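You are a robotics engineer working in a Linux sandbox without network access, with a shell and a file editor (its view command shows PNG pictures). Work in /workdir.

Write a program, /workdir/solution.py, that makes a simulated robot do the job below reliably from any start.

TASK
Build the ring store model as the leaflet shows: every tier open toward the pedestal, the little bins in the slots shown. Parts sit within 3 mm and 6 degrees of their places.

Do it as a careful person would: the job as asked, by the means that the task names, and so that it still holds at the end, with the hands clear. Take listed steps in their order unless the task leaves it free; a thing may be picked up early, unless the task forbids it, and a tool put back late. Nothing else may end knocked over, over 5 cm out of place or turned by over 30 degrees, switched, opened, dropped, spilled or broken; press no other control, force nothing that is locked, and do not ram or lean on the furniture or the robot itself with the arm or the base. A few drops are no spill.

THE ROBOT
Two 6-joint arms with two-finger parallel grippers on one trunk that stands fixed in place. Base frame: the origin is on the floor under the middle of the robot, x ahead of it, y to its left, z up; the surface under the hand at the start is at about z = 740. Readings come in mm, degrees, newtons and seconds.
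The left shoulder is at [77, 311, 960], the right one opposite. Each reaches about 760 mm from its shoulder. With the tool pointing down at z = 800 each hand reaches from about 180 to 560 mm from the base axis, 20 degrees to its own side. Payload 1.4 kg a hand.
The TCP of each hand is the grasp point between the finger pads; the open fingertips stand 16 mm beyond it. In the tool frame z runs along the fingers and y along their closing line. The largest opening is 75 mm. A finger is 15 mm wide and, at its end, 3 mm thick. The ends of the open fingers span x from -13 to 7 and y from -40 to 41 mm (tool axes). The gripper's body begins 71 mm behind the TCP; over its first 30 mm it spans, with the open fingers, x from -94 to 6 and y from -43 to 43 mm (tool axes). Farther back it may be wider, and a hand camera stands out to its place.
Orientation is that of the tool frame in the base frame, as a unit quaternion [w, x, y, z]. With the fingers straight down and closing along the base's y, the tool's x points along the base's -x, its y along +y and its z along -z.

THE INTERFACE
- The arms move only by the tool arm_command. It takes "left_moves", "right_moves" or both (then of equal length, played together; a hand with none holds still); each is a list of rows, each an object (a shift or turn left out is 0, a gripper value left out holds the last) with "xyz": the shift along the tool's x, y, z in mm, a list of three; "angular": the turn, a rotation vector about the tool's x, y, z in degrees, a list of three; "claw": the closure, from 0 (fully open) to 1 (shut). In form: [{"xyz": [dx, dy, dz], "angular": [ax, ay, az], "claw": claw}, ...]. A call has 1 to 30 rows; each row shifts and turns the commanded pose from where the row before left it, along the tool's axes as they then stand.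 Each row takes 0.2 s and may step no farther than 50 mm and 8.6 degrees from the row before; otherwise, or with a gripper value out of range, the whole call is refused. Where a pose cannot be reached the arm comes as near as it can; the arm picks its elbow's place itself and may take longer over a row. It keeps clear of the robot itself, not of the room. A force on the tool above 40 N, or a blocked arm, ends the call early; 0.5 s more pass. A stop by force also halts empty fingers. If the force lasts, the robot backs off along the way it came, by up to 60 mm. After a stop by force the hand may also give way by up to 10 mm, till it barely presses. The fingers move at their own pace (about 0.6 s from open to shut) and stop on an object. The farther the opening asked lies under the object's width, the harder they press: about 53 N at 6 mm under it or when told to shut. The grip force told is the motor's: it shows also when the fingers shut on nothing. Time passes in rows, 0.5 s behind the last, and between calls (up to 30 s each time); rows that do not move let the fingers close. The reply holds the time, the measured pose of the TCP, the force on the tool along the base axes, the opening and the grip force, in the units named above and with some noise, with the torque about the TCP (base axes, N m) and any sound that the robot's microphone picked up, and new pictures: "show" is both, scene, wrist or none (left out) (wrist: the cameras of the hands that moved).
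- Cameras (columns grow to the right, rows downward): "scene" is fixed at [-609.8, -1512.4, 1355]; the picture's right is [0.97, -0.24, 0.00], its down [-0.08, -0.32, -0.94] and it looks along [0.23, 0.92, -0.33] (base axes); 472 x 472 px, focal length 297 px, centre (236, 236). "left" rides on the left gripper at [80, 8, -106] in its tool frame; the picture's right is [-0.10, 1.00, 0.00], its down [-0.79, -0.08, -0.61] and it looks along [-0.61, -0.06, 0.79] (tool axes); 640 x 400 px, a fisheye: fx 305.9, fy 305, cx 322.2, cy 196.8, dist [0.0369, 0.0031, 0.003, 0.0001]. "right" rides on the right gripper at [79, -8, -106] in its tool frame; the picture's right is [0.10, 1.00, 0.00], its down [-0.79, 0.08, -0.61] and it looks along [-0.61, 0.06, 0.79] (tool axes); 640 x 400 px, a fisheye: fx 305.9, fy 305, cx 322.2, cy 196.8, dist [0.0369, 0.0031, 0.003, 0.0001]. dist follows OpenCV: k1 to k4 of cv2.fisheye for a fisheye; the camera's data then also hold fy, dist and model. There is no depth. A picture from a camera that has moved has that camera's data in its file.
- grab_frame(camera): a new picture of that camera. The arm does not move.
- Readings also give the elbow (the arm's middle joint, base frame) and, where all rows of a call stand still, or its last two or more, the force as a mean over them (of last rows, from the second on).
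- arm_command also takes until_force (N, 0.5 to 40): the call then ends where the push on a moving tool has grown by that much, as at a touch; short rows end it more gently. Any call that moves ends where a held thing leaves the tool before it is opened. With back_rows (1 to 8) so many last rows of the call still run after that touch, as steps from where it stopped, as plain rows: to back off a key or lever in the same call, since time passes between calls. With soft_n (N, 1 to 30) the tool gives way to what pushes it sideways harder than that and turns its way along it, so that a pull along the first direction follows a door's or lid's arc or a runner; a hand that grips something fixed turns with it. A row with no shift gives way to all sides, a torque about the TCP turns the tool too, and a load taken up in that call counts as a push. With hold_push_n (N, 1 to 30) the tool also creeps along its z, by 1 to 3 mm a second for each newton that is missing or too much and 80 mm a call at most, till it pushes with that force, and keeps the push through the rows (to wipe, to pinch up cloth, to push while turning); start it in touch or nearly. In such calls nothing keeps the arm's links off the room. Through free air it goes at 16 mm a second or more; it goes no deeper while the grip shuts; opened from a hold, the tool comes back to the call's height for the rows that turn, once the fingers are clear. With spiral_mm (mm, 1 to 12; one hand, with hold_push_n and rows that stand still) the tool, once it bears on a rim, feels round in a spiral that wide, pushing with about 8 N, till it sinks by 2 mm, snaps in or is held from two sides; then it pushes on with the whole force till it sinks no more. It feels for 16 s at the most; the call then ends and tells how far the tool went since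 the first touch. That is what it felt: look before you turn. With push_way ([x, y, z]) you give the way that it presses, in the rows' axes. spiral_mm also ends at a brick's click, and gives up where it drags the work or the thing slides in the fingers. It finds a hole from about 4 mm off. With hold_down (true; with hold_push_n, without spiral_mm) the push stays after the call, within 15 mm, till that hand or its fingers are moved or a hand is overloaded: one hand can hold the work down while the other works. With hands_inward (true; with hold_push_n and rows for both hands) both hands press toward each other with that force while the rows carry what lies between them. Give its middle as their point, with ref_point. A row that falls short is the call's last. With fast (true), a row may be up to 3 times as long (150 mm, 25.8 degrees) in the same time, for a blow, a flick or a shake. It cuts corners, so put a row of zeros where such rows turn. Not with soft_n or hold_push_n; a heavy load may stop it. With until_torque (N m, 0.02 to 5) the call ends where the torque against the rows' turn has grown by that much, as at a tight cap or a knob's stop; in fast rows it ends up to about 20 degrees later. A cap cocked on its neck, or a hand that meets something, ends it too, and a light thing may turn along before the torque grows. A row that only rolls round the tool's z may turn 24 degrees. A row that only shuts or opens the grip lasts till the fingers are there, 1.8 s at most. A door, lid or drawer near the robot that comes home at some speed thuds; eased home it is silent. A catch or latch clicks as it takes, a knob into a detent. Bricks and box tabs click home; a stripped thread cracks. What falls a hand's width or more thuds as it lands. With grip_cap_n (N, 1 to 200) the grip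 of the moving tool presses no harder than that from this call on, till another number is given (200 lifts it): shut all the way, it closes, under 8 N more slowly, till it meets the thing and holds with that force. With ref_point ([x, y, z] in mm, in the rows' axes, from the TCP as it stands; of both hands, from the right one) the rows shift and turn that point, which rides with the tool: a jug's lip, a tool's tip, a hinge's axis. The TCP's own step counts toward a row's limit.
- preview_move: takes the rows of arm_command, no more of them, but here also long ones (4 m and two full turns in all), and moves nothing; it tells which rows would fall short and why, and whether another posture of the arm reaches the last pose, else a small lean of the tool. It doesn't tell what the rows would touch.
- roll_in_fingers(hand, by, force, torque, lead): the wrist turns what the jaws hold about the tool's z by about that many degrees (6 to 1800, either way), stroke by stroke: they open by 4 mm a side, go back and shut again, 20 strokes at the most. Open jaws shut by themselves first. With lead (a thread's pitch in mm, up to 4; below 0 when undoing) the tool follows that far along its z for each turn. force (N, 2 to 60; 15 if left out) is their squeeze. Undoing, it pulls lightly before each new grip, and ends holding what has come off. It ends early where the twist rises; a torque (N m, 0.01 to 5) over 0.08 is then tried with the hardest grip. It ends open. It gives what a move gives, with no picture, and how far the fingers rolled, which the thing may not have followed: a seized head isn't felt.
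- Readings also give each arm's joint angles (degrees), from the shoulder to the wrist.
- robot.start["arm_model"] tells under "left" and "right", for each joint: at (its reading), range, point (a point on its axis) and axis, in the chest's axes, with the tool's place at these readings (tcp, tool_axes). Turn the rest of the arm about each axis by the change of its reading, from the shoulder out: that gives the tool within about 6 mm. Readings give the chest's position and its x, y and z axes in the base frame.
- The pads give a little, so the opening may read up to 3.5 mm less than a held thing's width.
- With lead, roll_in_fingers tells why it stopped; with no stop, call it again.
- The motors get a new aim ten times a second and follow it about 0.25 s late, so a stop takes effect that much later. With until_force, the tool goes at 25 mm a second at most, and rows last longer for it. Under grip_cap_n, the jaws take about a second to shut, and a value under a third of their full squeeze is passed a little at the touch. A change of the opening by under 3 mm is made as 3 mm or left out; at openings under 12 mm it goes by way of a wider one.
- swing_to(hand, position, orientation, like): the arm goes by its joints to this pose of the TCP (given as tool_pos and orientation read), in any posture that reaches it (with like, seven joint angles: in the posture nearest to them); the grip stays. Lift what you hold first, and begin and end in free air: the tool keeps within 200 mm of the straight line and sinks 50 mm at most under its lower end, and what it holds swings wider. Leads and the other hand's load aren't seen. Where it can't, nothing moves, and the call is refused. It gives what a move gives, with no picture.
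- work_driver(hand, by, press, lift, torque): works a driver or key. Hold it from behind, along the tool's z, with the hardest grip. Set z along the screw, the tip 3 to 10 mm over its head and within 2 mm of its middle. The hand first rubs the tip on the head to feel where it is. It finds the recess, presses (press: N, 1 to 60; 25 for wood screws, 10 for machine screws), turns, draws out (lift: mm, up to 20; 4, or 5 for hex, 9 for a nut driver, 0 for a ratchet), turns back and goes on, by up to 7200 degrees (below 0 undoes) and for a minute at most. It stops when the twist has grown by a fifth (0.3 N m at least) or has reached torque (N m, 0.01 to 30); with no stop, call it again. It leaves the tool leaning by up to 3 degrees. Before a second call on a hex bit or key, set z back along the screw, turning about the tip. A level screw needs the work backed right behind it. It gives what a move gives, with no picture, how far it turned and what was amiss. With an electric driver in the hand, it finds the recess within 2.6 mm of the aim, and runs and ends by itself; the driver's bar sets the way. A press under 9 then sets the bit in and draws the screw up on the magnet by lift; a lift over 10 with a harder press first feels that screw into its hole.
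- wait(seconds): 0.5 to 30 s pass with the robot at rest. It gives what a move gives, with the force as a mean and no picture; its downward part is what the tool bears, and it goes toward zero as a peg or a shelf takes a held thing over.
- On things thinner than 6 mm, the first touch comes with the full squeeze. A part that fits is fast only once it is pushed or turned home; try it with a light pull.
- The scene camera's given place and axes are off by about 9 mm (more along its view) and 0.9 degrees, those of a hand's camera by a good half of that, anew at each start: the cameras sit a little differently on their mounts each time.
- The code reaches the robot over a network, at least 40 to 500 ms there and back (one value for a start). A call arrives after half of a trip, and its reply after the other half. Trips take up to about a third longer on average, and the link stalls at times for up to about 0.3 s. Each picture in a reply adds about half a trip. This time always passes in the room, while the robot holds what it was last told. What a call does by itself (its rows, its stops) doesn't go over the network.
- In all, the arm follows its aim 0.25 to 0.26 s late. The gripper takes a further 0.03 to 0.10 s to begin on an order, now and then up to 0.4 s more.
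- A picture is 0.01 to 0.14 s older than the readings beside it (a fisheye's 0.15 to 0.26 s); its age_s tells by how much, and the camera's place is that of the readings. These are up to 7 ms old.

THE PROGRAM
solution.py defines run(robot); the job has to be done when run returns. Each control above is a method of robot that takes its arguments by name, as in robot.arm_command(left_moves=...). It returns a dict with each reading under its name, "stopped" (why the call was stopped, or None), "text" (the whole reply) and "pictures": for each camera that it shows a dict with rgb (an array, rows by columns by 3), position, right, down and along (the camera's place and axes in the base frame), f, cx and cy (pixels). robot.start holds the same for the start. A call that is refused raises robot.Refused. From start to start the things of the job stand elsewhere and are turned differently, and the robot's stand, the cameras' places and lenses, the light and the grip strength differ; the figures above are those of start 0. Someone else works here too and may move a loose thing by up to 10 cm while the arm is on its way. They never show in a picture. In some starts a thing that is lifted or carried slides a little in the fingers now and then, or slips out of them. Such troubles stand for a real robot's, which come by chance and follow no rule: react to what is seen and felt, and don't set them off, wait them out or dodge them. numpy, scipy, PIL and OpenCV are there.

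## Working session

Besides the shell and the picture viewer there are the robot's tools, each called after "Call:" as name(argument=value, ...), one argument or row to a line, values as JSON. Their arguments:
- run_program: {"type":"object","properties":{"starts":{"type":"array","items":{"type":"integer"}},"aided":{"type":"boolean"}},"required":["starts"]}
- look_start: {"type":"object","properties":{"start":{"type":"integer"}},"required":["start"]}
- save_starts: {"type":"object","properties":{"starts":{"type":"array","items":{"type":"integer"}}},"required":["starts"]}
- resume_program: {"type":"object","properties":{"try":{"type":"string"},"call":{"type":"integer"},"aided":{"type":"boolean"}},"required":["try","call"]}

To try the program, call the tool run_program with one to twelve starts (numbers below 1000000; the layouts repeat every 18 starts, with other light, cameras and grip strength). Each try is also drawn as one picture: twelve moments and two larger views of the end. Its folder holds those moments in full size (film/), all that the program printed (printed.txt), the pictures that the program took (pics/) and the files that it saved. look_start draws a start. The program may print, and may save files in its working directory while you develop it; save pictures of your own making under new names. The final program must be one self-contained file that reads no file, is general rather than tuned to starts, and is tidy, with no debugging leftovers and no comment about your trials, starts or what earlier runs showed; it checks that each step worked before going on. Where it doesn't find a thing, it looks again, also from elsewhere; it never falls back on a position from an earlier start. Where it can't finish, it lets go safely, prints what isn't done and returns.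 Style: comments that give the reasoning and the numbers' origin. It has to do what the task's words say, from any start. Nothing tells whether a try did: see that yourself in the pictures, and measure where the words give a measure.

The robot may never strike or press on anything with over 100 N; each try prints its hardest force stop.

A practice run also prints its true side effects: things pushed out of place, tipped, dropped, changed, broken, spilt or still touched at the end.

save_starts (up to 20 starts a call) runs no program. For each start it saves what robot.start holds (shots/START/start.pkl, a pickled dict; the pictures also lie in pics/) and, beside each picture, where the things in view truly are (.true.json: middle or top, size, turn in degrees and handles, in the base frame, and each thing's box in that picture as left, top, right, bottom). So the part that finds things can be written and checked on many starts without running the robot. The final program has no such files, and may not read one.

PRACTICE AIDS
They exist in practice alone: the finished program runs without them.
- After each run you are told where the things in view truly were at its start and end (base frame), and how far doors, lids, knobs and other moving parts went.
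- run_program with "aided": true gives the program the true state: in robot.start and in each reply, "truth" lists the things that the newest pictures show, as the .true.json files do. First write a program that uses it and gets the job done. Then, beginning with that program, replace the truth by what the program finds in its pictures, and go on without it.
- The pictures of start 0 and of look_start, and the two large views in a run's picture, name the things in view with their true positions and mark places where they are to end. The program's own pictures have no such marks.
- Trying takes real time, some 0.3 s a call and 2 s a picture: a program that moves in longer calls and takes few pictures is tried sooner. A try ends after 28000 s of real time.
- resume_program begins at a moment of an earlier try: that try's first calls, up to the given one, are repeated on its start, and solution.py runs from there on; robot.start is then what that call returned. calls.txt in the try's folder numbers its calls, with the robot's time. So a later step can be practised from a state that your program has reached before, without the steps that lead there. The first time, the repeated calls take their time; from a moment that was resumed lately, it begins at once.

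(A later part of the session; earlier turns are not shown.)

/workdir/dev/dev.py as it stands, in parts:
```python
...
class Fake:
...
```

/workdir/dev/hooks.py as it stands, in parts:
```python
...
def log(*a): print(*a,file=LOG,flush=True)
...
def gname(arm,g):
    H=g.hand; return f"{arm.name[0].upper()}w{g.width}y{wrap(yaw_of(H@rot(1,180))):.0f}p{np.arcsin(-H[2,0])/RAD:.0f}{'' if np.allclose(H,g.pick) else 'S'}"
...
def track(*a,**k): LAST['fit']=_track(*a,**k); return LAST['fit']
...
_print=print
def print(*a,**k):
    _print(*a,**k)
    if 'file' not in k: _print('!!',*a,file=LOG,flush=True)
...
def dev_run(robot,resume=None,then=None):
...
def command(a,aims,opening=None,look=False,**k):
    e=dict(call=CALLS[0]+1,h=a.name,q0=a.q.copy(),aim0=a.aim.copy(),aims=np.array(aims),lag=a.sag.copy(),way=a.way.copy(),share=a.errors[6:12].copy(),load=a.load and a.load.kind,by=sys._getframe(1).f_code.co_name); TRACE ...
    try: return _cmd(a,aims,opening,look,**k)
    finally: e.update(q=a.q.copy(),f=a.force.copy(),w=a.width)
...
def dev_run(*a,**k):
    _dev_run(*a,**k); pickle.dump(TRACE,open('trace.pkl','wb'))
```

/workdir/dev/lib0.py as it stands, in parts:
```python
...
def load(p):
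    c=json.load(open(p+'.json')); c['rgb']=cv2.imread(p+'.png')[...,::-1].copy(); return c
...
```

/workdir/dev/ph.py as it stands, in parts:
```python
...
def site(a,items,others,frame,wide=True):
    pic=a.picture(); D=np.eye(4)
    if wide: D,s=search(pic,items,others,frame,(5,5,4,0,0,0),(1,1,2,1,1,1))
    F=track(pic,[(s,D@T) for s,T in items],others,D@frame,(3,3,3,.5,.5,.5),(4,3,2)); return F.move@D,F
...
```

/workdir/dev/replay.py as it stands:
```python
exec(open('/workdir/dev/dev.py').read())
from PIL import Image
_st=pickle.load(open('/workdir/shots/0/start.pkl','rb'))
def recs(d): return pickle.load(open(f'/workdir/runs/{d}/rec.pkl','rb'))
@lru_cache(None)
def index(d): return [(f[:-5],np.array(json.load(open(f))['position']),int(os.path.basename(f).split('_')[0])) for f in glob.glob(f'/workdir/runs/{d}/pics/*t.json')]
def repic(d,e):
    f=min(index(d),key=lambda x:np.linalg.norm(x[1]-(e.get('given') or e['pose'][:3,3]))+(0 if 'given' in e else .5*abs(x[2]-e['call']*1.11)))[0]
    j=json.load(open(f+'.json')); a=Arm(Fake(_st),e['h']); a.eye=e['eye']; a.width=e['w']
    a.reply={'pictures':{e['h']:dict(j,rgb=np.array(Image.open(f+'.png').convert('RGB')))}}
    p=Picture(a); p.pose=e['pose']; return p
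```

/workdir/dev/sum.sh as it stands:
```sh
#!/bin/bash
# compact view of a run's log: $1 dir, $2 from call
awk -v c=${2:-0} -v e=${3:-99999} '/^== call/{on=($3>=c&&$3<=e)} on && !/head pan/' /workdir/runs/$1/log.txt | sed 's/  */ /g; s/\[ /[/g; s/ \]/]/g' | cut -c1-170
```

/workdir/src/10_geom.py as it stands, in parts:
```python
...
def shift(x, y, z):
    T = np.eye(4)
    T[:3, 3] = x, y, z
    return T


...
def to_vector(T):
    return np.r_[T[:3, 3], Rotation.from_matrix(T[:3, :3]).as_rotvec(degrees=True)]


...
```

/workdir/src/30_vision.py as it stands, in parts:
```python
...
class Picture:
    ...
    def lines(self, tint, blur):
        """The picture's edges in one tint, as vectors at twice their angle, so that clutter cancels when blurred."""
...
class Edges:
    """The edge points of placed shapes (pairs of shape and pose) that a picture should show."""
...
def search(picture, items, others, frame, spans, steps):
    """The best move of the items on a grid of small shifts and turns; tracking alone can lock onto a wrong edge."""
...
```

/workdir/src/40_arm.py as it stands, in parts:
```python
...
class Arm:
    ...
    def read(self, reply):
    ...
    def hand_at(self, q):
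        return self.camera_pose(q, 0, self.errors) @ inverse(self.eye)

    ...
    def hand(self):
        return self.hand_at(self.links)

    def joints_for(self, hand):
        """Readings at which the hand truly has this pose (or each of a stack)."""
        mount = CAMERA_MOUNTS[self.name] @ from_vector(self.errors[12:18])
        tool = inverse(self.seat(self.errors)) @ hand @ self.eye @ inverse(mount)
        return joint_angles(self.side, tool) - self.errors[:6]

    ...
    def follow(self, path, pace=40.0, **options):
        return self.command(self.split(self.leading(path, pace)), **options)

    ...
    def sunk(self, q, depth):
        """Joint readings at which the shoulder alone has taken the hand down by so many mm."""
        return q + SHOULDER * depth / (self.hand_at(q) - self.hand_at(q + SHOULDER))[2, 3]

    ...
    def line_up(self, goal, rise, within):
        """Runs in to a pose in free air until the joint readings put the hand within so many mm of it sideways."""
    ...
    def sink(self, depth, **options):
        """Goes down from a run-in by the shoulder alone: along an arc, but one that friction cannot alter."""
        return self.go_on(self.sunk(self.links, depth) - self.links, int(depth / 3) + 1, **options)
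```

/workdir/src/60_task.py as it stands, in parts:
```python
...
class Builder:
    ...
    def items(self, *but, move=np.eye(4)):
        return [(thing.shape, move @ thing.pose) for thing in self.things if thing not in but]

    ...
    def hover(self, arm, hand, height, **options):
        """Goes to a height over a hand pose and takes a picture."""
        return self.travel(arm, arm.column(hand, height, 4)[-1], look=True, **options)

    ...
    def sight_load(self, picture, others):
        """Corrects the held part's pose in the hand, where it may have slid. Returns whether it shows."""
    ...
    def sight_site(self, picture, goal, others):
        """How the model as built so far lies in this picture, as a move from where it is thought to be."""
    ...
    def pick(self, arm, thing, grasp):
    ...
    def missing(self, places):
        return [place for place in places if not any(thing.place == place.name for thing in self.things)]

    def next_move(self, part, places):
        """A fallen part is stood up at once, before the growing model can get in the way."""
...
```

View /workdir/runs/027_start7/m/314.jpg

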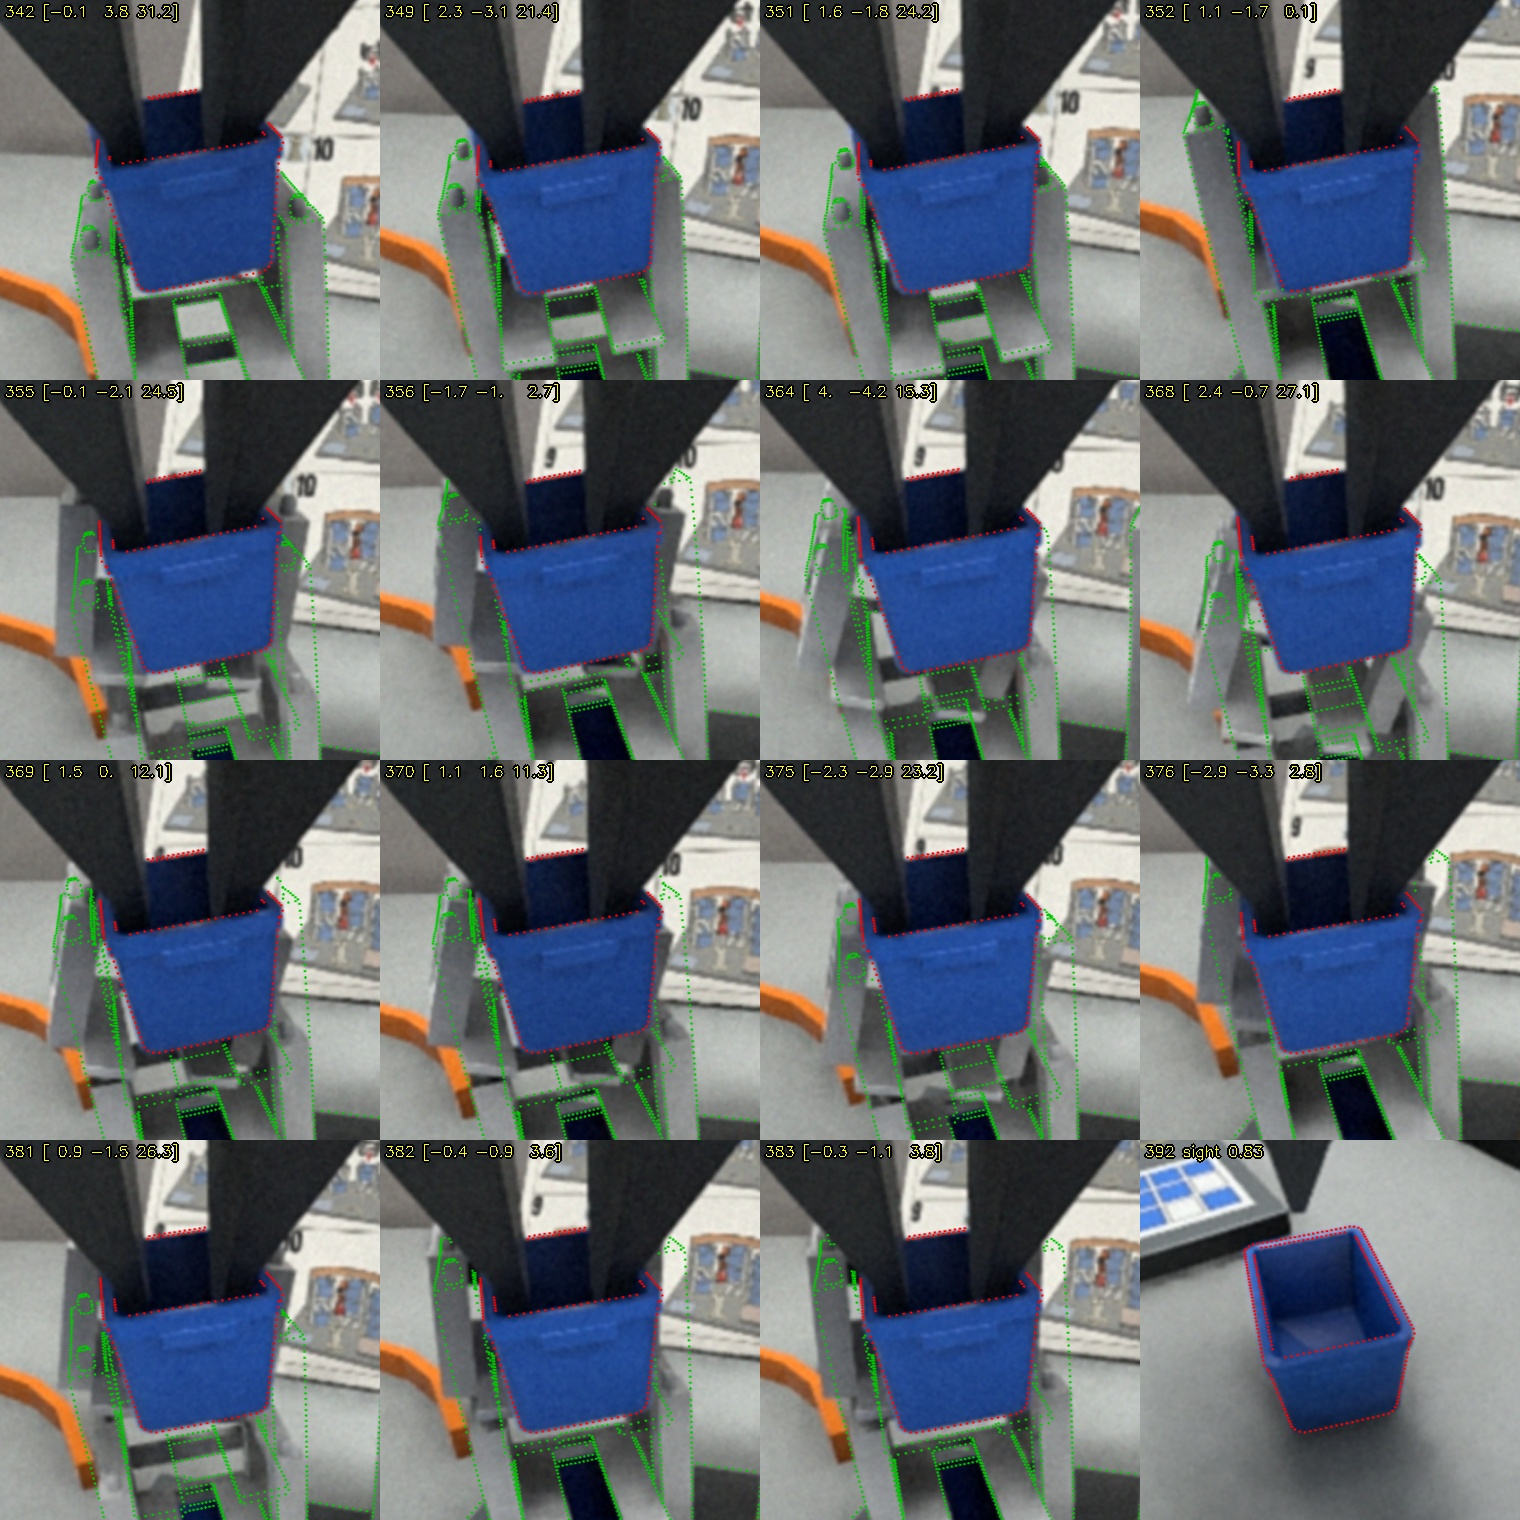

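```bash
cd /workdir && cat > dev/tr2.py <<'E'
exec(open('/workdir/dev/replay.py').read())
np.set_printoptions(suppress=True,precision=1,linewidth=170,floatmode='fixed')
d,A,B=sys.argv[1],int(sys.argv[2]),int(sys.argv[3]); T=pickle.load(open(f'/workdir/runs/{d}/trace.pkl','rb')); R=recs(d)
S=pickle.load(open(sorted(glob.glob(f'/workdir/runs/{d}/st/*.pkl'))[0],'rb')); arms={h:Arm(Fake(_st),h) for h in SIDES}
for a,x in zip(arms.values(),S['arms']): a.__dict__.update(x)
for e in T:
    if A<=e['call']<=B:
        a=arms[e['h']]; a.q=e['q']; a.aim=e['aims'][-1]; s=[r for r in R if r['tag']=='site' and r['call']<=e['call']]; l=[r for r in R if r['tag']=='load' and r['call']<=e['call']]
        if not s or not l: continue
        G=inverse(s[-1]['site']@s[-1]['goal']); held=l[-1]['held']
        tgt=a.hand_at(a.aim-(e['lag']+e['way']*FRICTION_LAG)*(1-a.errors[6:12]))
        print(e['call'],e['by'][:6],'at',to_vector(G@a.hand@held),'tgt',to_vector(G@tgt@held)[:3],'lag',a.aim-a.q,'sag',e['lag'],''.join('+' if w>0 else '-' for w in e['way']),'f',e['f'].round().astype(int))
E
python dev/tr2.py 027_start7 322 356 | sed 's/  */ /g; s/\[ /[/g'
```

```text
323 run_in at [-1.7 6.1 36.3 1.9 0.8 -0.1] tgt [0.1 0.2 28.0] lag [0.2 1.9 1.3 -1.8 -1.0 0.8] sag [-0.1 0.6 -0.4 -0.1 0.1 -0.2] +++-++ f [0 1 6]
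324 run_in at [-0.4 -0.1 22.6 0.0 0.3 -0.1] tgt [0.1 0.2 28.0] lag [0.2 1.4 0.6 -1.0 -0.7 0.7] sag [-0.1 0.7 0.4 -0.9 -1.2 0.1] +++-++ f [0 0 2]
325 run_in at [1.6 -4.7 23.5 -2.0 -0.1 0.1] tgt [0.1 0.2 28.0] lag [0.3 1.0 1.5 -1.8 0.9 0.5] sag [-0.1 0.5 0.1 -0.6 -1.3 0.1] +++-++ f [0 0 3]
326 run_in at [0.9 -2.5 25.4 -1.2 -0.2 -0.5] tgt [0.1 0.2 28.0] lag [0.3 1.4 0.8 -1.0 1.2 1.0] sag [-0.1 0.1 0.5 -0.9 -0.4 -0.0] +++-++ f [0 0 2]
327 run_in at [0.3 -0.6 26.0 -0.5 -0.1 0.0] tgt [0.1 0.2 28.0] lag [0.4 1.2 0.9 -1.1 1.1 0.8] sag [-0.0 0.2 0.2 -0.6 0.1 0.2] +++-++ f [0 2 3]
328 seat at [2.8 -0.2 25.6 0.6 -2.2 0.5] tgt [2.3 0.2 26.7] lag [0.3 1.2 0.9 -1.0 1.0 0.8] sag [0.0 0.1 0.2 -0.5 0.3 0.2] +++-++ f [0 1 3]
329 run_in at [-2.3 1.7 36.1 1.1 0.6 -0.1] tgt [-0.1 0.2 28.0] lag [0.2 1.8 1.8 -2.6 -0.1 0.9] sag [0.0 0.1 0.2 -0.5 0.3 0.2] +++-++ f [1 -2 7]
330 run_in at [0.3 4.6 32.2 1.6 -0.3 0.1] tgt [-0.1 0.2 28.0] lag [0.2 2.1 1.4 -1.8 -1.1 0.9] sag [-0.1 0.5 0.9 -1.7 -0.5 0.3] +++-++ f [1 1 6]
331 run_in at [2.6 0.3 20.4 -0.4 -0.5 0.4] tgt [-0.1 0.2 28.0] lag [0.3 1.1 1.2 -1.0 -0.1 0.6] sag [-0.1 0.7 0.8 -1.4 -1.1 0.3] +++-++ f [0 0 3]
332 run_in at [-0.2 3.5 36.4 1.6 -0.1 -0.2] tgt [-0.1 0.2 28.0] lag [0.1 2.3 1.5 -1.7 -1.5 1.0] sag [-0.1 0.3 0.6 -0.9 -0.9 0.1] +++-++ f [1 0 4]
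333 run_in at [-0.2 4.1 32.4 0.9 -0.0 0.1] tgt [-0.1 0.2 28.0] lag [0.3 2.1 1.8 -1.7 -1.5 1.1] sag [-0.1 0.7 0.7 -0.9 -1.5 0.3] +++-++ f [2 -1 8]
334 run_in at [2.6 -7.1 17.6 -2.8 -0.8 -0.1] tgt [-0.1 0.2 28.0] lag [0.4 1.5 0.8 -0.6 1.2 0.8] sag [-0.1 0.8 0.9 -1.0 -1.8 0.4] +++-++ f [0 -1 3]
335 seat at [2.6 -6.4 16.5 -1.5 -1.4 0.2] tgt [0.9 -2.7 22.2] lag [0.3 1.5 0.7 -0.3 1.2 0.8] sag [0.0 0.6 0.4 -0.5 -0.6 0.3] +++-++ f [1 0 3]
336 run_in at [-1.3 4.2 35.7 2.1 0.5 0.1] tgt [-0.0 0.2 28.0] lag [0.1 2.1 1.9 -2.0 -1.8 0.8] sag [0.0 0.6 0.4 -0.5 -0.6 0.3] +++-++ f [0 0 8]
337 run_in at [-1.0 4.5 31.6 1.2 0.1 -0.1] tgt [-0.0 0.2 28.0] lag [0.2 2.4 1.5 -1.6 -2.4 1.1] sag [-0.2 0.8 1.0 -1.2 -2.0 0.2] +++-++ f [1 -1 9]
338 run_in at [2.0 -7.8 15.7 -3.4 -0.6 -0.0] tgt [-0.0 0.2 28.0] lag [0.4 1.5 0.8 -0.6 0.9 0.9] sag [-0.2 1.0 0.9 -1.0 -2.5 0.4] +++-++ f [1 1 2]
339 run_in at [1.2 -5.1 20.2 -2.1 -0.2 0.3] tgt [-0.0 0.2 28.0] lag [0.4 1.0 1.3 -1.2 1.2 0.5] sag [-0.0 0.7 0.5 -0.5 -1.1 0.3] +++-++ f [0 0 2]
340 run_in at [0.4 -1.3 23.7 -1.0 0.1 0.2] tgt [-0.0 0.2 28.0] lag [0.4 0.8 1.5 -1.3 1.1 0.6] sag [0.0 0.2 0.5 -0.5 -0.2 0.1] +++-++ f [1 1 3]
341 run_in at [-2.0 3.1 36.0 1.8 0.4 -0.4] tgt [-0.0 0.2 28.0] lag [0.2 2.0 1.3 -1.6 -0.8 1.0] sag [0.1 -0.1 0.6 -0.6 0.1 0.1] +++-++ f [1 -2 6]
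342 seat at [-0.1 3.8 31.2 3.1 -0.8 -0.0] tgt [-0.3 1.9 31.6] lag [0.2 1.7 0.7 -0.6 -0.8 1.0] sag [-0.0 0.4 0.6 -0.7 -0.6 0.2] +++-++ f [1 0 4]
343 run_in at [-3.4 0.6 35.3 1.3 1.1 -0.5] tgt [-0.2 0.3 28.0] lag [-0.1 2.0 1.9 -2.8 -1.3 1.0] sag [-0.0 0.4 0.6 -0.7 -0.6 0.2] +++-++ f [1 -3 9]
344 run_in at [-2.3 4.5 35.5 1.2 0.1 0.1] tgt [-0.2 0.3 28.0] lag [0.1 2.8 1.9 -3.0 -2.0 1.1] sag [-0.3 0.7 1.0 -1.8 -1.6 0.4] +++-++ f [-1 0 8]
345 run_in at [3.5 -5.3 12.4 -2.7 -0.8 0.4] tgt [-0.2 0.3 28.0] lag [0.3 1.1 1.0 -1.0 0.8 0.7] sag [-0.3 1.1 1.1 -2.1 -2.1 0.4] +++-++ f [2 2 3]
346 run_in at [1.6 -0.9 20.3 -1.8 -0.6 0.3] tgt [-0.2 0.3 28.0] lag [0.5 1.1 1.0 -0.9 1.2 0.9] sag [-0.2 0.5 0.7 -1.2 -1.0 0.3] +++-++ f [1 1 2]
347 run_in at [-1.2 5.9 35.2 1.6 0.2 0.0] tgt [-0.2 0.3 28.0] lag [0.4 1.8 1.8 -1.9 -0.9 1.1] sag [0.0 0.2 0.4 -0.7 -0.2 0.3] +++-++ f [1 0 6]
348 run_in at [1.9 -5.3 22.3 -1.5 -0.5 0.1] tgt [-0.2 0.3 28.0] lag [0.3 1.3 1.1 -1.1 1.0 0.7] sag [0.1 0.4 0.8 -1.0 -0.8 0.4] +++-++ f [1 0 3]
349 seat at [2.3 -3.1 21.4 0.0 -1.3 0.6] tgt [0.6 -0.4 24.5] lag [0.3 1.3 1.1 -1.0 1.0 0.7] sag [0.0 0.3 0.5 -0.7 -0.2 0.3] +++-++ f [0 1 2]
350 run_in at [-0.2 -1.8 24.5 -1.1 0.2 0.1] tgt [-0.1 0.2 28.0] lag [0.5 0.9 1.6 -1.7 1.3 0.8] sag [0.0 0.3 0.5 -0.7 -0.2 0.3] +++-++ f [1 2 2]
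351 seat at [1.6 -1.8 24.2 -1.0 -0.5 0.4] tgt [0.5 -1.7 24.8] lag [0.5 0.9 1.6 -1.5 1.3 0.8] sag [0.1 -0.2 0.8 -1.0 0.5 0.2] +++-++ f [1 1 1]
352 go_on at [1.1 -1.7 0.1 -0.3 -0.7 0.9] tgt [0.4 -0.8 -2.3] lag [0.3 1.3 1.6 -1.8 0.8 0.7] sag [0.1 -0.2 0.8 -1.0 0.5 0.2] +++-++ f [0 0 4]
353 follow at [1.9 -0.5 23.3 -0.1 -0.9 1.2] tgt [4.7 0.8 51.2] lag [0.3 -1.8 -0.4 0.5 0.7 0.5] sag [0.1 -0.2 0.8 -1.0 0.5 0.2] +++-++ f [1 1 -3]
354 run_in at [0.2 -0.4 25.5 -0.3 -0.2 0.1] tgt [0.2 0.1 28.0] lag [0.5 1.1 0.9 -1.0 1.4 0.8] sag [0.1 -0.2 0.8 -1.0 0.5 0.2] +++-++ f [1 1 2]
355 seat at [-0.1 -2.1 24.5 -0.3 -0.0 0.7] tgt [-0.6 -2.0 25.2] lag [0.5 1.1 0.9 -0.9 1.4 0.8] sag [0.2 -0.1 0.3 -0.5 0.7 0.2] +++-++ f [0 1 2]
356 go_on at [-1.7 -1.0 2.7 0.4 -0.0 0.8] tgt [-0.0 -1.7 -2.6] lag [0.4 1.7 1.1 -1.8 0.7 0.8] sag [0.2 -0.1 0.3 -0.5 0.7 0.2] +++-++ f [0 0 3]
```

```bash
cd /workdir && cat > dev/beamx.py <<'E'
exec(open('/workdir/dev/hooks.py').read())
np.set_printoptions(suppress=True,precision=1,linewidth=170,floatmode='fixed')
def then(b):
    beam=[t for t in b.things if t.kind=='beam'][0]; m=b.next_move('beam',b.missing(b.steps[6])); a=m.arm; goal=m.goal; log(gname(a,m.grasp))
    b.pick(a,beam,m.grasp); site=np.eye(4)
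    def measure(p):
        nonlocal site
        b.sight_load(p,b.items(beam,move=site)); site=b.sight_site(p,goal,[(beam.shape,p.hand@a.held)])
        tr=a.reply.get('truth')
        if tr is not None:
            tr=tr['things'] if isinstance(tr,dict) else tr
            log('   truth',[(t['name'][:11],t['centre'],t['yaw']) for t in tr if 'beam' in t['name'] or 'tier' in t['name'] and t['centre'][2]>845], len(tr))
        return to_vector(inverse(site@goal)@p.hand@a.held)
    measure(b.hover(a,goal@inverse(a.held),50))
    log([(k,v) for k,v in (a.reply['truth'][0] if isinstance(a.reply['truth'],list) else a.reply['truth']).items()][:12],[t['name'] for t in a.reply['truth']])
def run(robot): dev_run(robot,'/workdir/runs/027_start8/st/404.pkl',then)
E
cp dev/beamx.py solution.py
```

```text
(no output)
```

Call:
resume_program(
  try="027_start8",
  call=404,
  aided=true,
)

```text
start 8: the program ran to its end; ended at 1239 s after 7 calls; force stops 0; side effects: rm header is still touched; picture: runs/029_start8/film.png
truly, at the start (base frame, mm): model base middle [433.0, 30.0, 751.0], turned -89.0 degrees; rack tier middle [247.0, 243.0, 762.0], turned -87.0 degrees; rack tier middle [238.0, 57.0, 762.0], turned -95.0 degrees; rack tier middle [252.0, 473.0, 762.0], turned 95.0 degrees; model bin middle [444.0, -166.0, 755.0], turned -2.0 degrees; model bin middle [253.0, -192.0, 755.0], turned 1.0 degrees; rack tier middle [349.0, 226.0, 762.0], turned -161.0 degrees; rack tier middle [376.0, 337.0, 762.0], turned 36.0 degrees; rack tier middle [335.0, 435.0, 762.0], turned -105.0 degrees; model bin middle [289.0, -392.0, 755.0], turned 45.0 degrees; model bin middle [363.0, -236.0, 755.0], turned 107.0 degrees; rack tier middle [263.0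, 347.0, 762.0], turned 83.0 degrees; rack tier middle [674.0, 263.0, 762.0], turned 71.0 degrees; rack tier middle [432.0, 480.0, 762.0], turned -38.0 degrees; model bin middle [232.0, -40.0, 755.0], turned -107.0 degrees; model bin middle [279.0, -483.0, 755.0], turned -166.0 degrees
truly, at the end (base frame, mm): model base middle [433.0, 30.0, 751.0], turned -89.0 degrees; rack tier middle [477.0, -50.0, 815.0], turned -125.0 degrees; rack tier middle [502.0, 31.0, 854.0], turned -89.0 degrees; rack tier middle [502.0, 30.0, 815.0], turned -89.0 degrees; model bin middle [474.0, -49.0, 850.0], turned -127.0 degrees; model bin middle [474.0, 109.0, 772.0], turned 126.0 degrees; rack tier middle [476.0, 111.0, 776.0], turned -54.0 degrees; rack tier middle [476.0, 111.0, 815.0], turned -54.0 degrees; rack tier middle [477.0, -51.0, 776.0], turned -124.0 degrees; model bin middle [499.0, 31.0, 850.0], turned 91.0 degrees; model bin middle [499.0, 31.0, 811.0], turned 91.0 degrees; rack tier middle [476.0, 111.0, 854.0], turned -54.0 degrees; rack tier middle [477.0, -51.0, 854.0], turned -125.0 degrees; rack tier middle [502.0, 30.0, 776.0], turned -89.0 degrees; model bin middle [474.0, 110.0, 850.0], turned -54.0 degrees; model bin middle [474.0, -50.0, 772.0], turned -125.0 degrees
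calls 411 real 9 missing ['beam', 'sign', 'pedestal']
```

```bash
cd /workdir && cat runs/029_start8/log.txt | cut -c1-1200
```

```text
Lw9y18p25
  sight 0.78 moved [-0.3 -1.1  0.9 -0.2]
  sight 0.71 moved [-0.6  0.1  0.2 -0.2]
  grip 0 7.8 39.2
  411 rel [ 5.1 -5.0 39.2 -1.3  1.0 -0.2] site [0.6 1.7 2.1] 0.71 load 0.75 [-2.3 -0.8 -0.4] f [10.0 -4.0  1.0]
   truth [('rack tier', [502.0, 31.0, 854.0], -89.0), ('rack tier', [476.0, 111.0, 854.0], -54.0), ('rack tier', [477.0, -51.0, 854.0], -125.0)] 16
[('name', 'model base'), ('centre', [433.0, 30.0, 751.0]), ('size', [280.0, 220.0, 22.0]), ('yaw', -89.0), ('tilt', 0), ('foot_top_z', [740.0, 762.0])] ['model base', 'rack tier', 'rack tier', 'rack tier', 'model bin', 'model bin', 'rack tier', 'rack tier', 'rack tier', 'model bin', 'model bin', 'rack tier', 'rack tier', 'rack tier', 'model bin', 'model bin']
!! calls 411 real 9 missing ['beam', 'sign', 'pedestal']
```

```bash
cd /workdir && cat > dev/beamx.py <<'E'
exec(open('/workdir/dev/hooks.py').read())
np.set_printoptions(suppress=True,precision=1,linewidth=170,floatmode='fixed')
OUT=open('out.txt','w')
def out(*a): _print(*a,file=OUT,flush=True)
def then(b):
    beam=[t for t in b.things if t.kind=='beam'][0]; m=b.next_move('beam',b.missing(b.steps[6])); a=m.arm; goal=m.goal; out(gname(a,m.grasp))
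    b.pick(a,beam,m.grasp); site=np.eye(4); rng=np.random.default_rng(1)
    def measure(p):
        nonlocal site
        b.sight_load(p,b.items(beam,move=site)); site=b.sight_site(p,goal,[(beam.shape,p.hand@a.held)])
        return to_vector(inverse(site@goal)@p.hand@a.held)
    rel=lambda q:to_vector(inverse(site@goal)@a.hand_at(q)@a.held)
    measure(b.hover(a,goal@inverse(a.held),50))
    for n in range(30):
        want=site@goal@shift(*rng.uniform(-1,1,2),5.5)@rot(2,rng.uniform(-.4,.4))
        q=a.sunk(a.joints_for(want@inverse(a.held)),-9); c0=CALLS[0]
        a.line_up(a.hand_at(q),20,1.0); r=measure(a.command([a.aim],look=True)); pred=rel(a.sunk(a.links,r[2]-5.5))
        r2=measure(a.sink(r[2]+PRESS,look=True)); f=a.force.round()
        r3=measure(a.sink(3,look=True)) if r2[2]>1.5 else r2
        out(n,CALLS[0]-c0,'pred',pred[[0,1,3,4,5]],'got',r2,f[2],'then',r3[2:5],'IN' if r3[2]<1.5 else '')
        a.follow([a.sunk(a.links,r3[2]-16)],4)
def run(robot): dev_run(robot,'/workdir/runs/027_start8/st/404.pkl',then)
E
cp dev/beamx.py solution.py
```

```text
(no output)
```

Call:
resume_program(
  try="027_start8",
  call=404,
)

```text
start 8: the program ran to its end; ended at 1573 s after 172 calls; force stops 0; side effects: rm header is still touched; picture: runs/030_start8/film.png
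truly, at the start (base frame, mm): model base middle [433.0, 30.0, 751.0], turned -89.0 degrees; rack tier middle [247.0, 243.0, 762.0], turned -87.0 degrees; rack tier middle [238.0, 57.0, 762.0], turned -95.0 degrees; rack tier middle [252.0, 473.0, 762.0], turned 95.0 degrees; model bin middle [444.0, -166.0, 755.0], turned -2.0 degrees; model bin middle [253.0, -192.0, 755.0], turned 1.0 degrees; rack tier middle [349.0, 226.0, 762.0], turned -161.0 degrees; rack tier middle [376.0, 337.0, 762.0], turned 36.0 degrees; rack tier middle [335.0, 435.0, 762.0], turned -105.0 degrees; model bin middle [289.0, -392.0, 755.0], turned 45.0 degrees; model bin middle [363.0, -236.0, 755.0], turned 107.0 degrees; rack tier middle [263.0, 347.0, 762.0], turned 83.0 degrees; rack tier middle [674.0, 263.0, 762.0], turned 71.0 degrees; rack tier middle [432.0, 480.0, 762.0], turned -38.0 degrees; model bin middle [232.0, -40.0, 755.0], turned -107.0 degrees; model bin middle [279.0, -483.0, 755.0], turned -166.0 degrees
truly, at the end (base frame, mm): model base middle [433.0, 30.0, 751.0], turned -89.0 degrees; rack tier middle [477.0, -52.0, 815.0], turned -124.0 degrees; rack tier middle [502.0, 29.0, 854.0], turned -89.0 degrees; rack tier middle [502.0, 30.0, 815.0], turned -89.0 degrees; model bin middle [475.0, -51.0, 850.0], turned -125.0 degrees; model bin middle [474.0, 108.0, 772.0], turned 126.0 degrees; rack tier middle [476.0, 110.0, 776.0], turned -54.0 degrees; rack tier middle [475.0, 110.0, 815.0], turned -54.0 degrees; rack tier middle [477.0, -51.0, 776.0], turned -124.0 degrees; model bin middle [500.0, 29.0, 850.0], turned 91.0 degrees; model bin middle [500.0, 30.0, 811.0], turned 90.0 degrees; rack tier middle [475.0, 110.0, 854.0], turned -54.0 degrees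; rack tier middle [477.0, -52.0, 854.0], turned -124.0 degrees; rack tier middle [502.0, 30.0, 776.0], turned -89.0 degrees; model bin middle [473.0, 108.0, 850.0], turned -54.0 degrees; model bin middle [474.0, -50.0, 772.0], turned -124.0 degrees
calls 576 real 364 missing ['beam', 'sign', 'pedestal']
```

```bash
cd /workdir && cat runs/030_start8/out.txt | sed 's/  */ /g; s/\[ /[/g'
```

```text
Lw9y18p25
0 7 pred [-0.6 3.1 0.1 -0.6 -0.0] got [-0.7 3.1 6.3 0.1 -0.1 -0.0] 3.0 then [5.6 -0.0 0.2] 
1 6 pred [1.5 0.3 0.2 0.3 0.2] got [1.2 0.5 5.7 0.3 -0.0 0.3] 5.0 then [5.7 0.3 0.0] 
2 4 pred [1.4 1.0 0.5 0.1 0.2] got [1.4 1.4 6.4 0.8 0.2 0.3] 4.0 then [6.3 0.7 0.2] 
3 3 pred [-1.2 0.0 0.2 0.1 -0.1] got [-1.0 -0.4 0.8 -0.4 0.0 -0.2] 2.0 then [0.8 -0.4 0.0] IN
4 5 pred [-0.4 1.4 0.4 0.1 -0.1] got [-0.5 -0.0 0.6 -0.1 0.2 -0.2] 1.0 then [0.6 -0.1 0.2] IN
5 4 pred [0.8 -0.5 0.3 0.5 0.0] got [0.7 -0.2 3.6 0.3 0.2 0.0] 5.0 then [3.5 0.2 0.2] 
6 4 pred [0.0 0.8 0.3 0.1 0.4] got [-0.4 -0.3 0.3 -0.1 0.1 0.1] 3.0 then [0.3 -0.1 0.1] IN
7 3 pred [0.3 0.3 0.5 0.0 0.4] got [-0.1 -0.2 0.2 0.1 0.2 0.0] 2.0 then [0.2 0.1 0.2] IN
8 5 pred [1.7 1.8 0.3 -0.1 0.2] got [1.5 1.9 6.1 0.4 -0.1 0.3] 6.0 then [5.7 0.3 0.0] 
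9 5 pred [-0.4 0.1 0.2 0.1 0.6] got [0.2 -1.1 5.7 0.4 0.0 0.6] 4.0 then [4.3 0.2 0.6] 
10 4 pred [0.4 -0.4 0.4 -0.2 0.2] got [-0.5 -0.3 0.2 0.0 0.2 0.1] 1.0 then [0.2 0.0 0.2] IN
11 5 pred [0.9 -0.2 -0.5 -0.4 0.2] got [0.2 0.6 4.3 -0.2 -0.4 0.4] 2.0 then [4.2 -0.3 -0.4] 
12 3 pred [-0.2 1.4 0.3 -0.0 0.4] got [-0.8 -0.2 0.1 -0.1 0.2 0.2] 4.0 then [0.1 -0.1 0.2] IN
13 6 pred [0.3 1.1 0.1 -0.5 0.6] got [0.1 1.3 5.0 0.4 -0.2 0.7] 5.0 then [4.9 0.5 -0.3] 
14 4 pred [1.3 1.3 -0.0 0.0 0.3] got [1.3 2.5 5.8 0.1 -0.2 0.6] 4.0 then [5.6 0.0 -0.1] 
15 5 pred [0.8 1.6 0.3 0.2 0.5] got [0.8 1.6 5.6 0.5 -0.1 0.6] 3.0 then [5.3 0.4 -0.1] 
16 4 pred [0.2 1.9 -0.1 -0.5 0.3] got [-0.1 1.8 4.8 0.0 -0.3 0.5] 5.0 then [4.7 0.0 -0.4] 
17 5 pred [1.7 1.0 0.4 0.1 0.3] got [1.5 0.8 5.2 0.3 -0.1 0.5] 3.0 then [5.2 0.1 -0.1] 
18 4 pred [0.8 0.7 0.5 0.2 0.6] got [1.3 0.8 5.3 0.4 -0.2 0.5] 3.0 then [5.3 0.3 -0.2] 
19 5 pred [1.1 1.5 0.2 0.1 0.1] got [0.9 1.6 5.3 0.3 0.0 0.2] 5.0 then [5.2 0.2 -0.0] 
20 3 pred [0.5 0.4 0.4 0.2 0.3] got [-0.2 -0.4 0.6 -0.0 0.1 0.1] 2.0 then [0.6 -0.0 0.1] IN
21 5 pred [1.7 -0.2 0.1 0.2 -0.1] got [1.1 0.2 4.4 0.2 0.0 0.1] 4.0 then [0.5 -0.1 -0.0] IN
22 4 pred [-0.8 0.9 -0.1 0.1 0.4] got [0.2 1.8 5.0 0.1 -0.3 0.7] 3.0 then [5.0 0.1 -0.3] 
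23 5 pred [1.2 0.9 0.0 0.2 0.4] got [1.7 0.5 5.1 0.0 -0.1 0.3] 4.0 then [5.0 -0.0 -0.1] 
24 5 pred [0.4 0.6 0.2 0.1 0.2] got [0.5 0.0 3.2 0.1 0.2 -0.0] 4.0 then [0.3 -0.2 0.3] IN
25 5 pred [-1.0 1.8 -0.3 -0.6 0.8] got [-0.2 1.3 3.6 -0.2 -0.5 0.6] 3.0 then [2.9 -0.5 -0.8] 
26 5 pred [2.2 1.4 0.4 -0.2 0.4] got [2.0 1.5 6.1 0.5 -0.3 0.6] 4.0 then [5.7 0.4 -0.1] 
27 3 pred [0.2 1.0 0.4 0.1 -0.1] got [-0.0 0.1 0.8 0.2 0.4 -0.2] 4.0 then [0.8 0.2 0.4] IN
28 4 pred [1.7 0.9 0.2 0.2 0.6] got [1.5 0.5 5.2 0.3 -0.1 0.3] 5.0 then [5.0 0.2 -0.2] 
29 5 pred [-0.2 0.1 0.5 0.1 0.1] got [-0.1 -0.3 0.2 0.0 0.2 -0.1] 2.0 then [0.2 0.0 0.2] IN
```

```bash
cd /workdir && dev/sum.sh 027_start6 276 324 | cut -c1-135 | grep -v "sight 0.[5-9]"; dev/sum.sh 027_start6 49 49 | cut -c1-135; cat > /tmp/a.py <<'E'
exec(open('/workdir/dev/replay.py').read())
rng=np.random.default_rng(0)
for d in ('027_start7','027_start6','027_start5','027_start8'):
    R=[e for e in recs(d) if e['tag']=='site']; rows=[]
    for e in R[::6]:
        p=repic(d,e); built=[(SHAPES[k],T) for k,T,pl in e['things'] if pl or k=='base']; goal=e['goal']
        ld=[r for r in recs(d) if r['tag']=='load' and r['call']==e['call']]; others=[(SHAPES[ld[0]['things'][ld[0]['i']][0]],p.hand@ld[0]['held'])] if ld else []
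        row=[]
        for off in (0,15,30,60):
            a=rng.uniform(0,6.3); M=shift(off*np.cos(a),off*np.sin(a),0); B=[(s,M@T) for s,T in built]
            move=search(p,B,others,goal,(6,6,4,0,0,0),(1.2,1.2,2,1,1,1))[0]; B=[(s,move@T) for s,T in B]; fit=_=track(p,B,others,move@goal,(3,3,3,.5,.5,.5),(4,3,2))
            E=Edges(p,[(s,fit.move@T) for s,T in B],others); f=cv2.remap(p.lines('grey',.7),E.pixels[None].astype(np.float32),None,cv2.INTER_LINEAR)[0]; u,v=E.along.T
            row+=[fit.score,np.mean(f[:,0]*(u*u-v*v)+f[:,1]*2*u*v)]
        rows.append(row)
    rows=np.array(rows); print(d,'grain',round(p.grain,2),'right min/med',rows[:,:2].min(0).round(2),np.median(rows[:,:2],0).round(2),'wrong max',rows[:,2:].max(0).round(2))
E
python /tmp/a.py
```

```text
== call 276 real 458 tier [291. 201. -30.] Rw58y90p25 cost 0.1 -> tier 3 of the right tower 
 grip 0 56.6 20.6
!! Setback: the model does not show where it was.
 grip 74 73.8 0.1
== call 302 real 500 tier [349. -460. 165.] Rw58y90p45 cost 0.6 -> tier 3 of the right tower 
 grip 0 56.6 20.7
!! Setback: the model does not show where it was.
 grip 74 73.8 0.0
== call 324 real 540 tier [347. -461. 165.] Rw44y-180p20 cost 1.0 -> tier 3 of the right tower 
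 sight 0.47 moved [-1.3 1.3 1.4 -0.1]
 grip 0 43.5 20.3
 332 rel [-5.6 3.7 49.3 -0.2 -0.4 0.2] site [2.2 -3.1 1.1] 0.66 load 0.48 [-0.6 -0.6 0.1] f [-12. -3. -3.]
 336 rel [1. 2.4 8.3 0.9 -4.6 0.3] site [2.4 -3.8 1.8] 0.65 load 0.48 [-0.8 0.1 5.2] f [1. -0. 3.]
 343 rel [-1.4 3.5 9.8 1. 0.8 0.2] site [3.7 -3. 1.8] 0.66 load 0.48 [0.2 -0.1 -0.2] f [0. -1. 3.]
 345 rel [-1.1 2.8 11.9 0.6 0.7 -0.2] site [3.6 -3.6 2.1] 0.66 load 0.47 [0.1 -0.2 -0.] f [1. -1. 2.]
 346 rel [-0.3 0.5 -0.3 0.1 -0. -0.2] site [3.1 -3.4 1.8] 0.66 load 0.48 [-0.6 0.7 0.] f [-3. -3. 4.]
 grip 60 59.5 0.1
 sits True [0.6 -0.9 0.1] [-0.4 0.4 -0.9 0.] site 0.68
== call 49 real 136 tier [417. 516. -106.] Lw58y90p35 cost 0.4 -> tier 1 of the middle tower 
 sight 0.58 moved [-0.6 -2.7 -0.7 -0.2]
 sight 0.60 moved [1.1 0.3 -1.4 -0.6]
 grip 0 56.6 20.0
 59 rel [1.2 -1.2 46.6 -0.8 0.5 -0.8] site [0.5 -2.6 -0.5] 0.76 load 0.58 [-0.3 -0.4 -0.1] f [1. -0. 1.]
 62 rel [2.4 3.4 10.8 0.6 -0.7 0.] site [0.1 -3.8 -1.2] 0.78 load 0.61 [0. -0. 0.] f [0. 1. 3.]
 69 rel [4.4 2.4 13.8 0.8 -0.9 0.3] site [0.2 -4. -1.1] 0.78 load 0.61 [-0. 0.1 -0.1] f [1. -0. 2.]
 71 rel [1. 0.6 7.6 0.2 -0.5 -0.] site [0.5 -3.6 -0.9] 0.77 load 0.63 [-0. -0. -0.] f [0. 0. 2.]
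 72 rel [-0.1 0.4 3.1 0.3 -0.2 0.2] site [0.3 -3.9 -1.3] 0.79 load 0.65 [-0. 0. 0.] f [-4. 4. 2.]
 73 rel [0.1 0.6 0.1 0.4 -0.2 0.3] site [0.5 -3.7 -1.4] 0.79 load 0.61 [-0. 0. -0.] f [-1. 3. 4.]
 grip 74 73.8 0.1
 sits True [0.7 0. 0.5] [0.1 0.5 0. 0.3] site 0.76
027_start7 grain 0.73 right min/med [0.6  0.53] [0.66 0.59] wrong max [0.46 0.26 0.37 0.1  0.38 0.11]
027_start6 grain 0.45 right min/med [0.51 0.45] [0.66 0.57] wrong max [0.64 0.57 0.45 0.19 0.38 0.11]
027_start5 grain 0.68 right min/med [0.6  0.43] [0.69 0.58] wrong max [0.46 0.34 0.37 0.14 0.37 0.08]
027_start8 grain 0.63 right min/med [0.6  0.49] [0.71 0.61] wrong max [0.51 0.44 0.38 0.19 0.38 0.15]
```

```bash
cd /workdir; ls; wc -l src/*.py; cat dev/stub.py; cat dev/dev.py
```

```text
dev
pics
runs
shots
solution.py
src
start0
summ.py
  202 src/10_geom.py
  164 src/20_models.py
  179 src/30_vision.py
  253 src/40_arm.py
  299 src/50_find.py
  371 src/55_plan.py
  428 src/60_task.py
 1896 total
exec(open('/workdir/dev/hooks.py').read())
def run(robot): dev_run(robot)
import os; os.environ["OMP_NUM_THREADS"]=os.environ["OPENBLAS_NUM_THREADS"]="1"
import glob,pickle,json,sys,os,time
for _f in sorted(glob.glob('/workdir/src/[1-9]*.py')): exec(compile(open(_f).read(),_f,'exec'))
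exec(open('/workdir/dev/draw.py').read())
class Fake:
    def __init__(s,r): s.start=r
def truth(s):
    th={}
    for f in glob.glob(f'/workdir/shots/{s%18}/pics/*.true.json'):
        for t in json.load(open(f))['things']: th[(t['name'],tuple(t['centre']))]=t
    out=[]
    for t in th.values():
        k=t['name'].split()[1]; T=upright(*t['centre'][:2],PLATE_Z if k=='base' else TABLE_Z,t['yaw'])
        out.append((k,T@shift(0,5.5,0) if k=='tier' else T))
    return out
def loadsurvey(d):
    L=pickle.load(open(d+'/survey.pkl','rb')); st=pickle.load(open('/workdir/shots/0/start.pkl','rb')); arms={h:Arm(Fake(st),h) for h in SIDES}
    def pic(e):
        a=arms[e['h']]; a.q=e['q']; a.aim=e['q']+e['lag']; a.width=e['w']; a.reply={'pictures':{e['h']:e['pic']}}; return Picture(a)
    P=[pic(e) for e in L[2:]]
    for a in arms.values(): a.eyescore=calibrate_eye(a,[p for p in P if p.arm is a])
    return arms,P
SURV={int(d.split('start')[1]):d for d in sorted(glob.glob('/workdir/runs/*')) if os.path.exists(d+'/survey.pkl')}
def calibrated(s):
    arms,P=loadsurvey(SURV[s]); arms=list(arms.values()); S=[x for x in map(sight_base,P) if x]
    base=Thing('base',levelled(max(S,key=lambda x:x.count).pose,PLATE_Z),S); m=calibrate(arms,[base],P); return arms,P,base,m
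cv2.setNumThreads(1)
```

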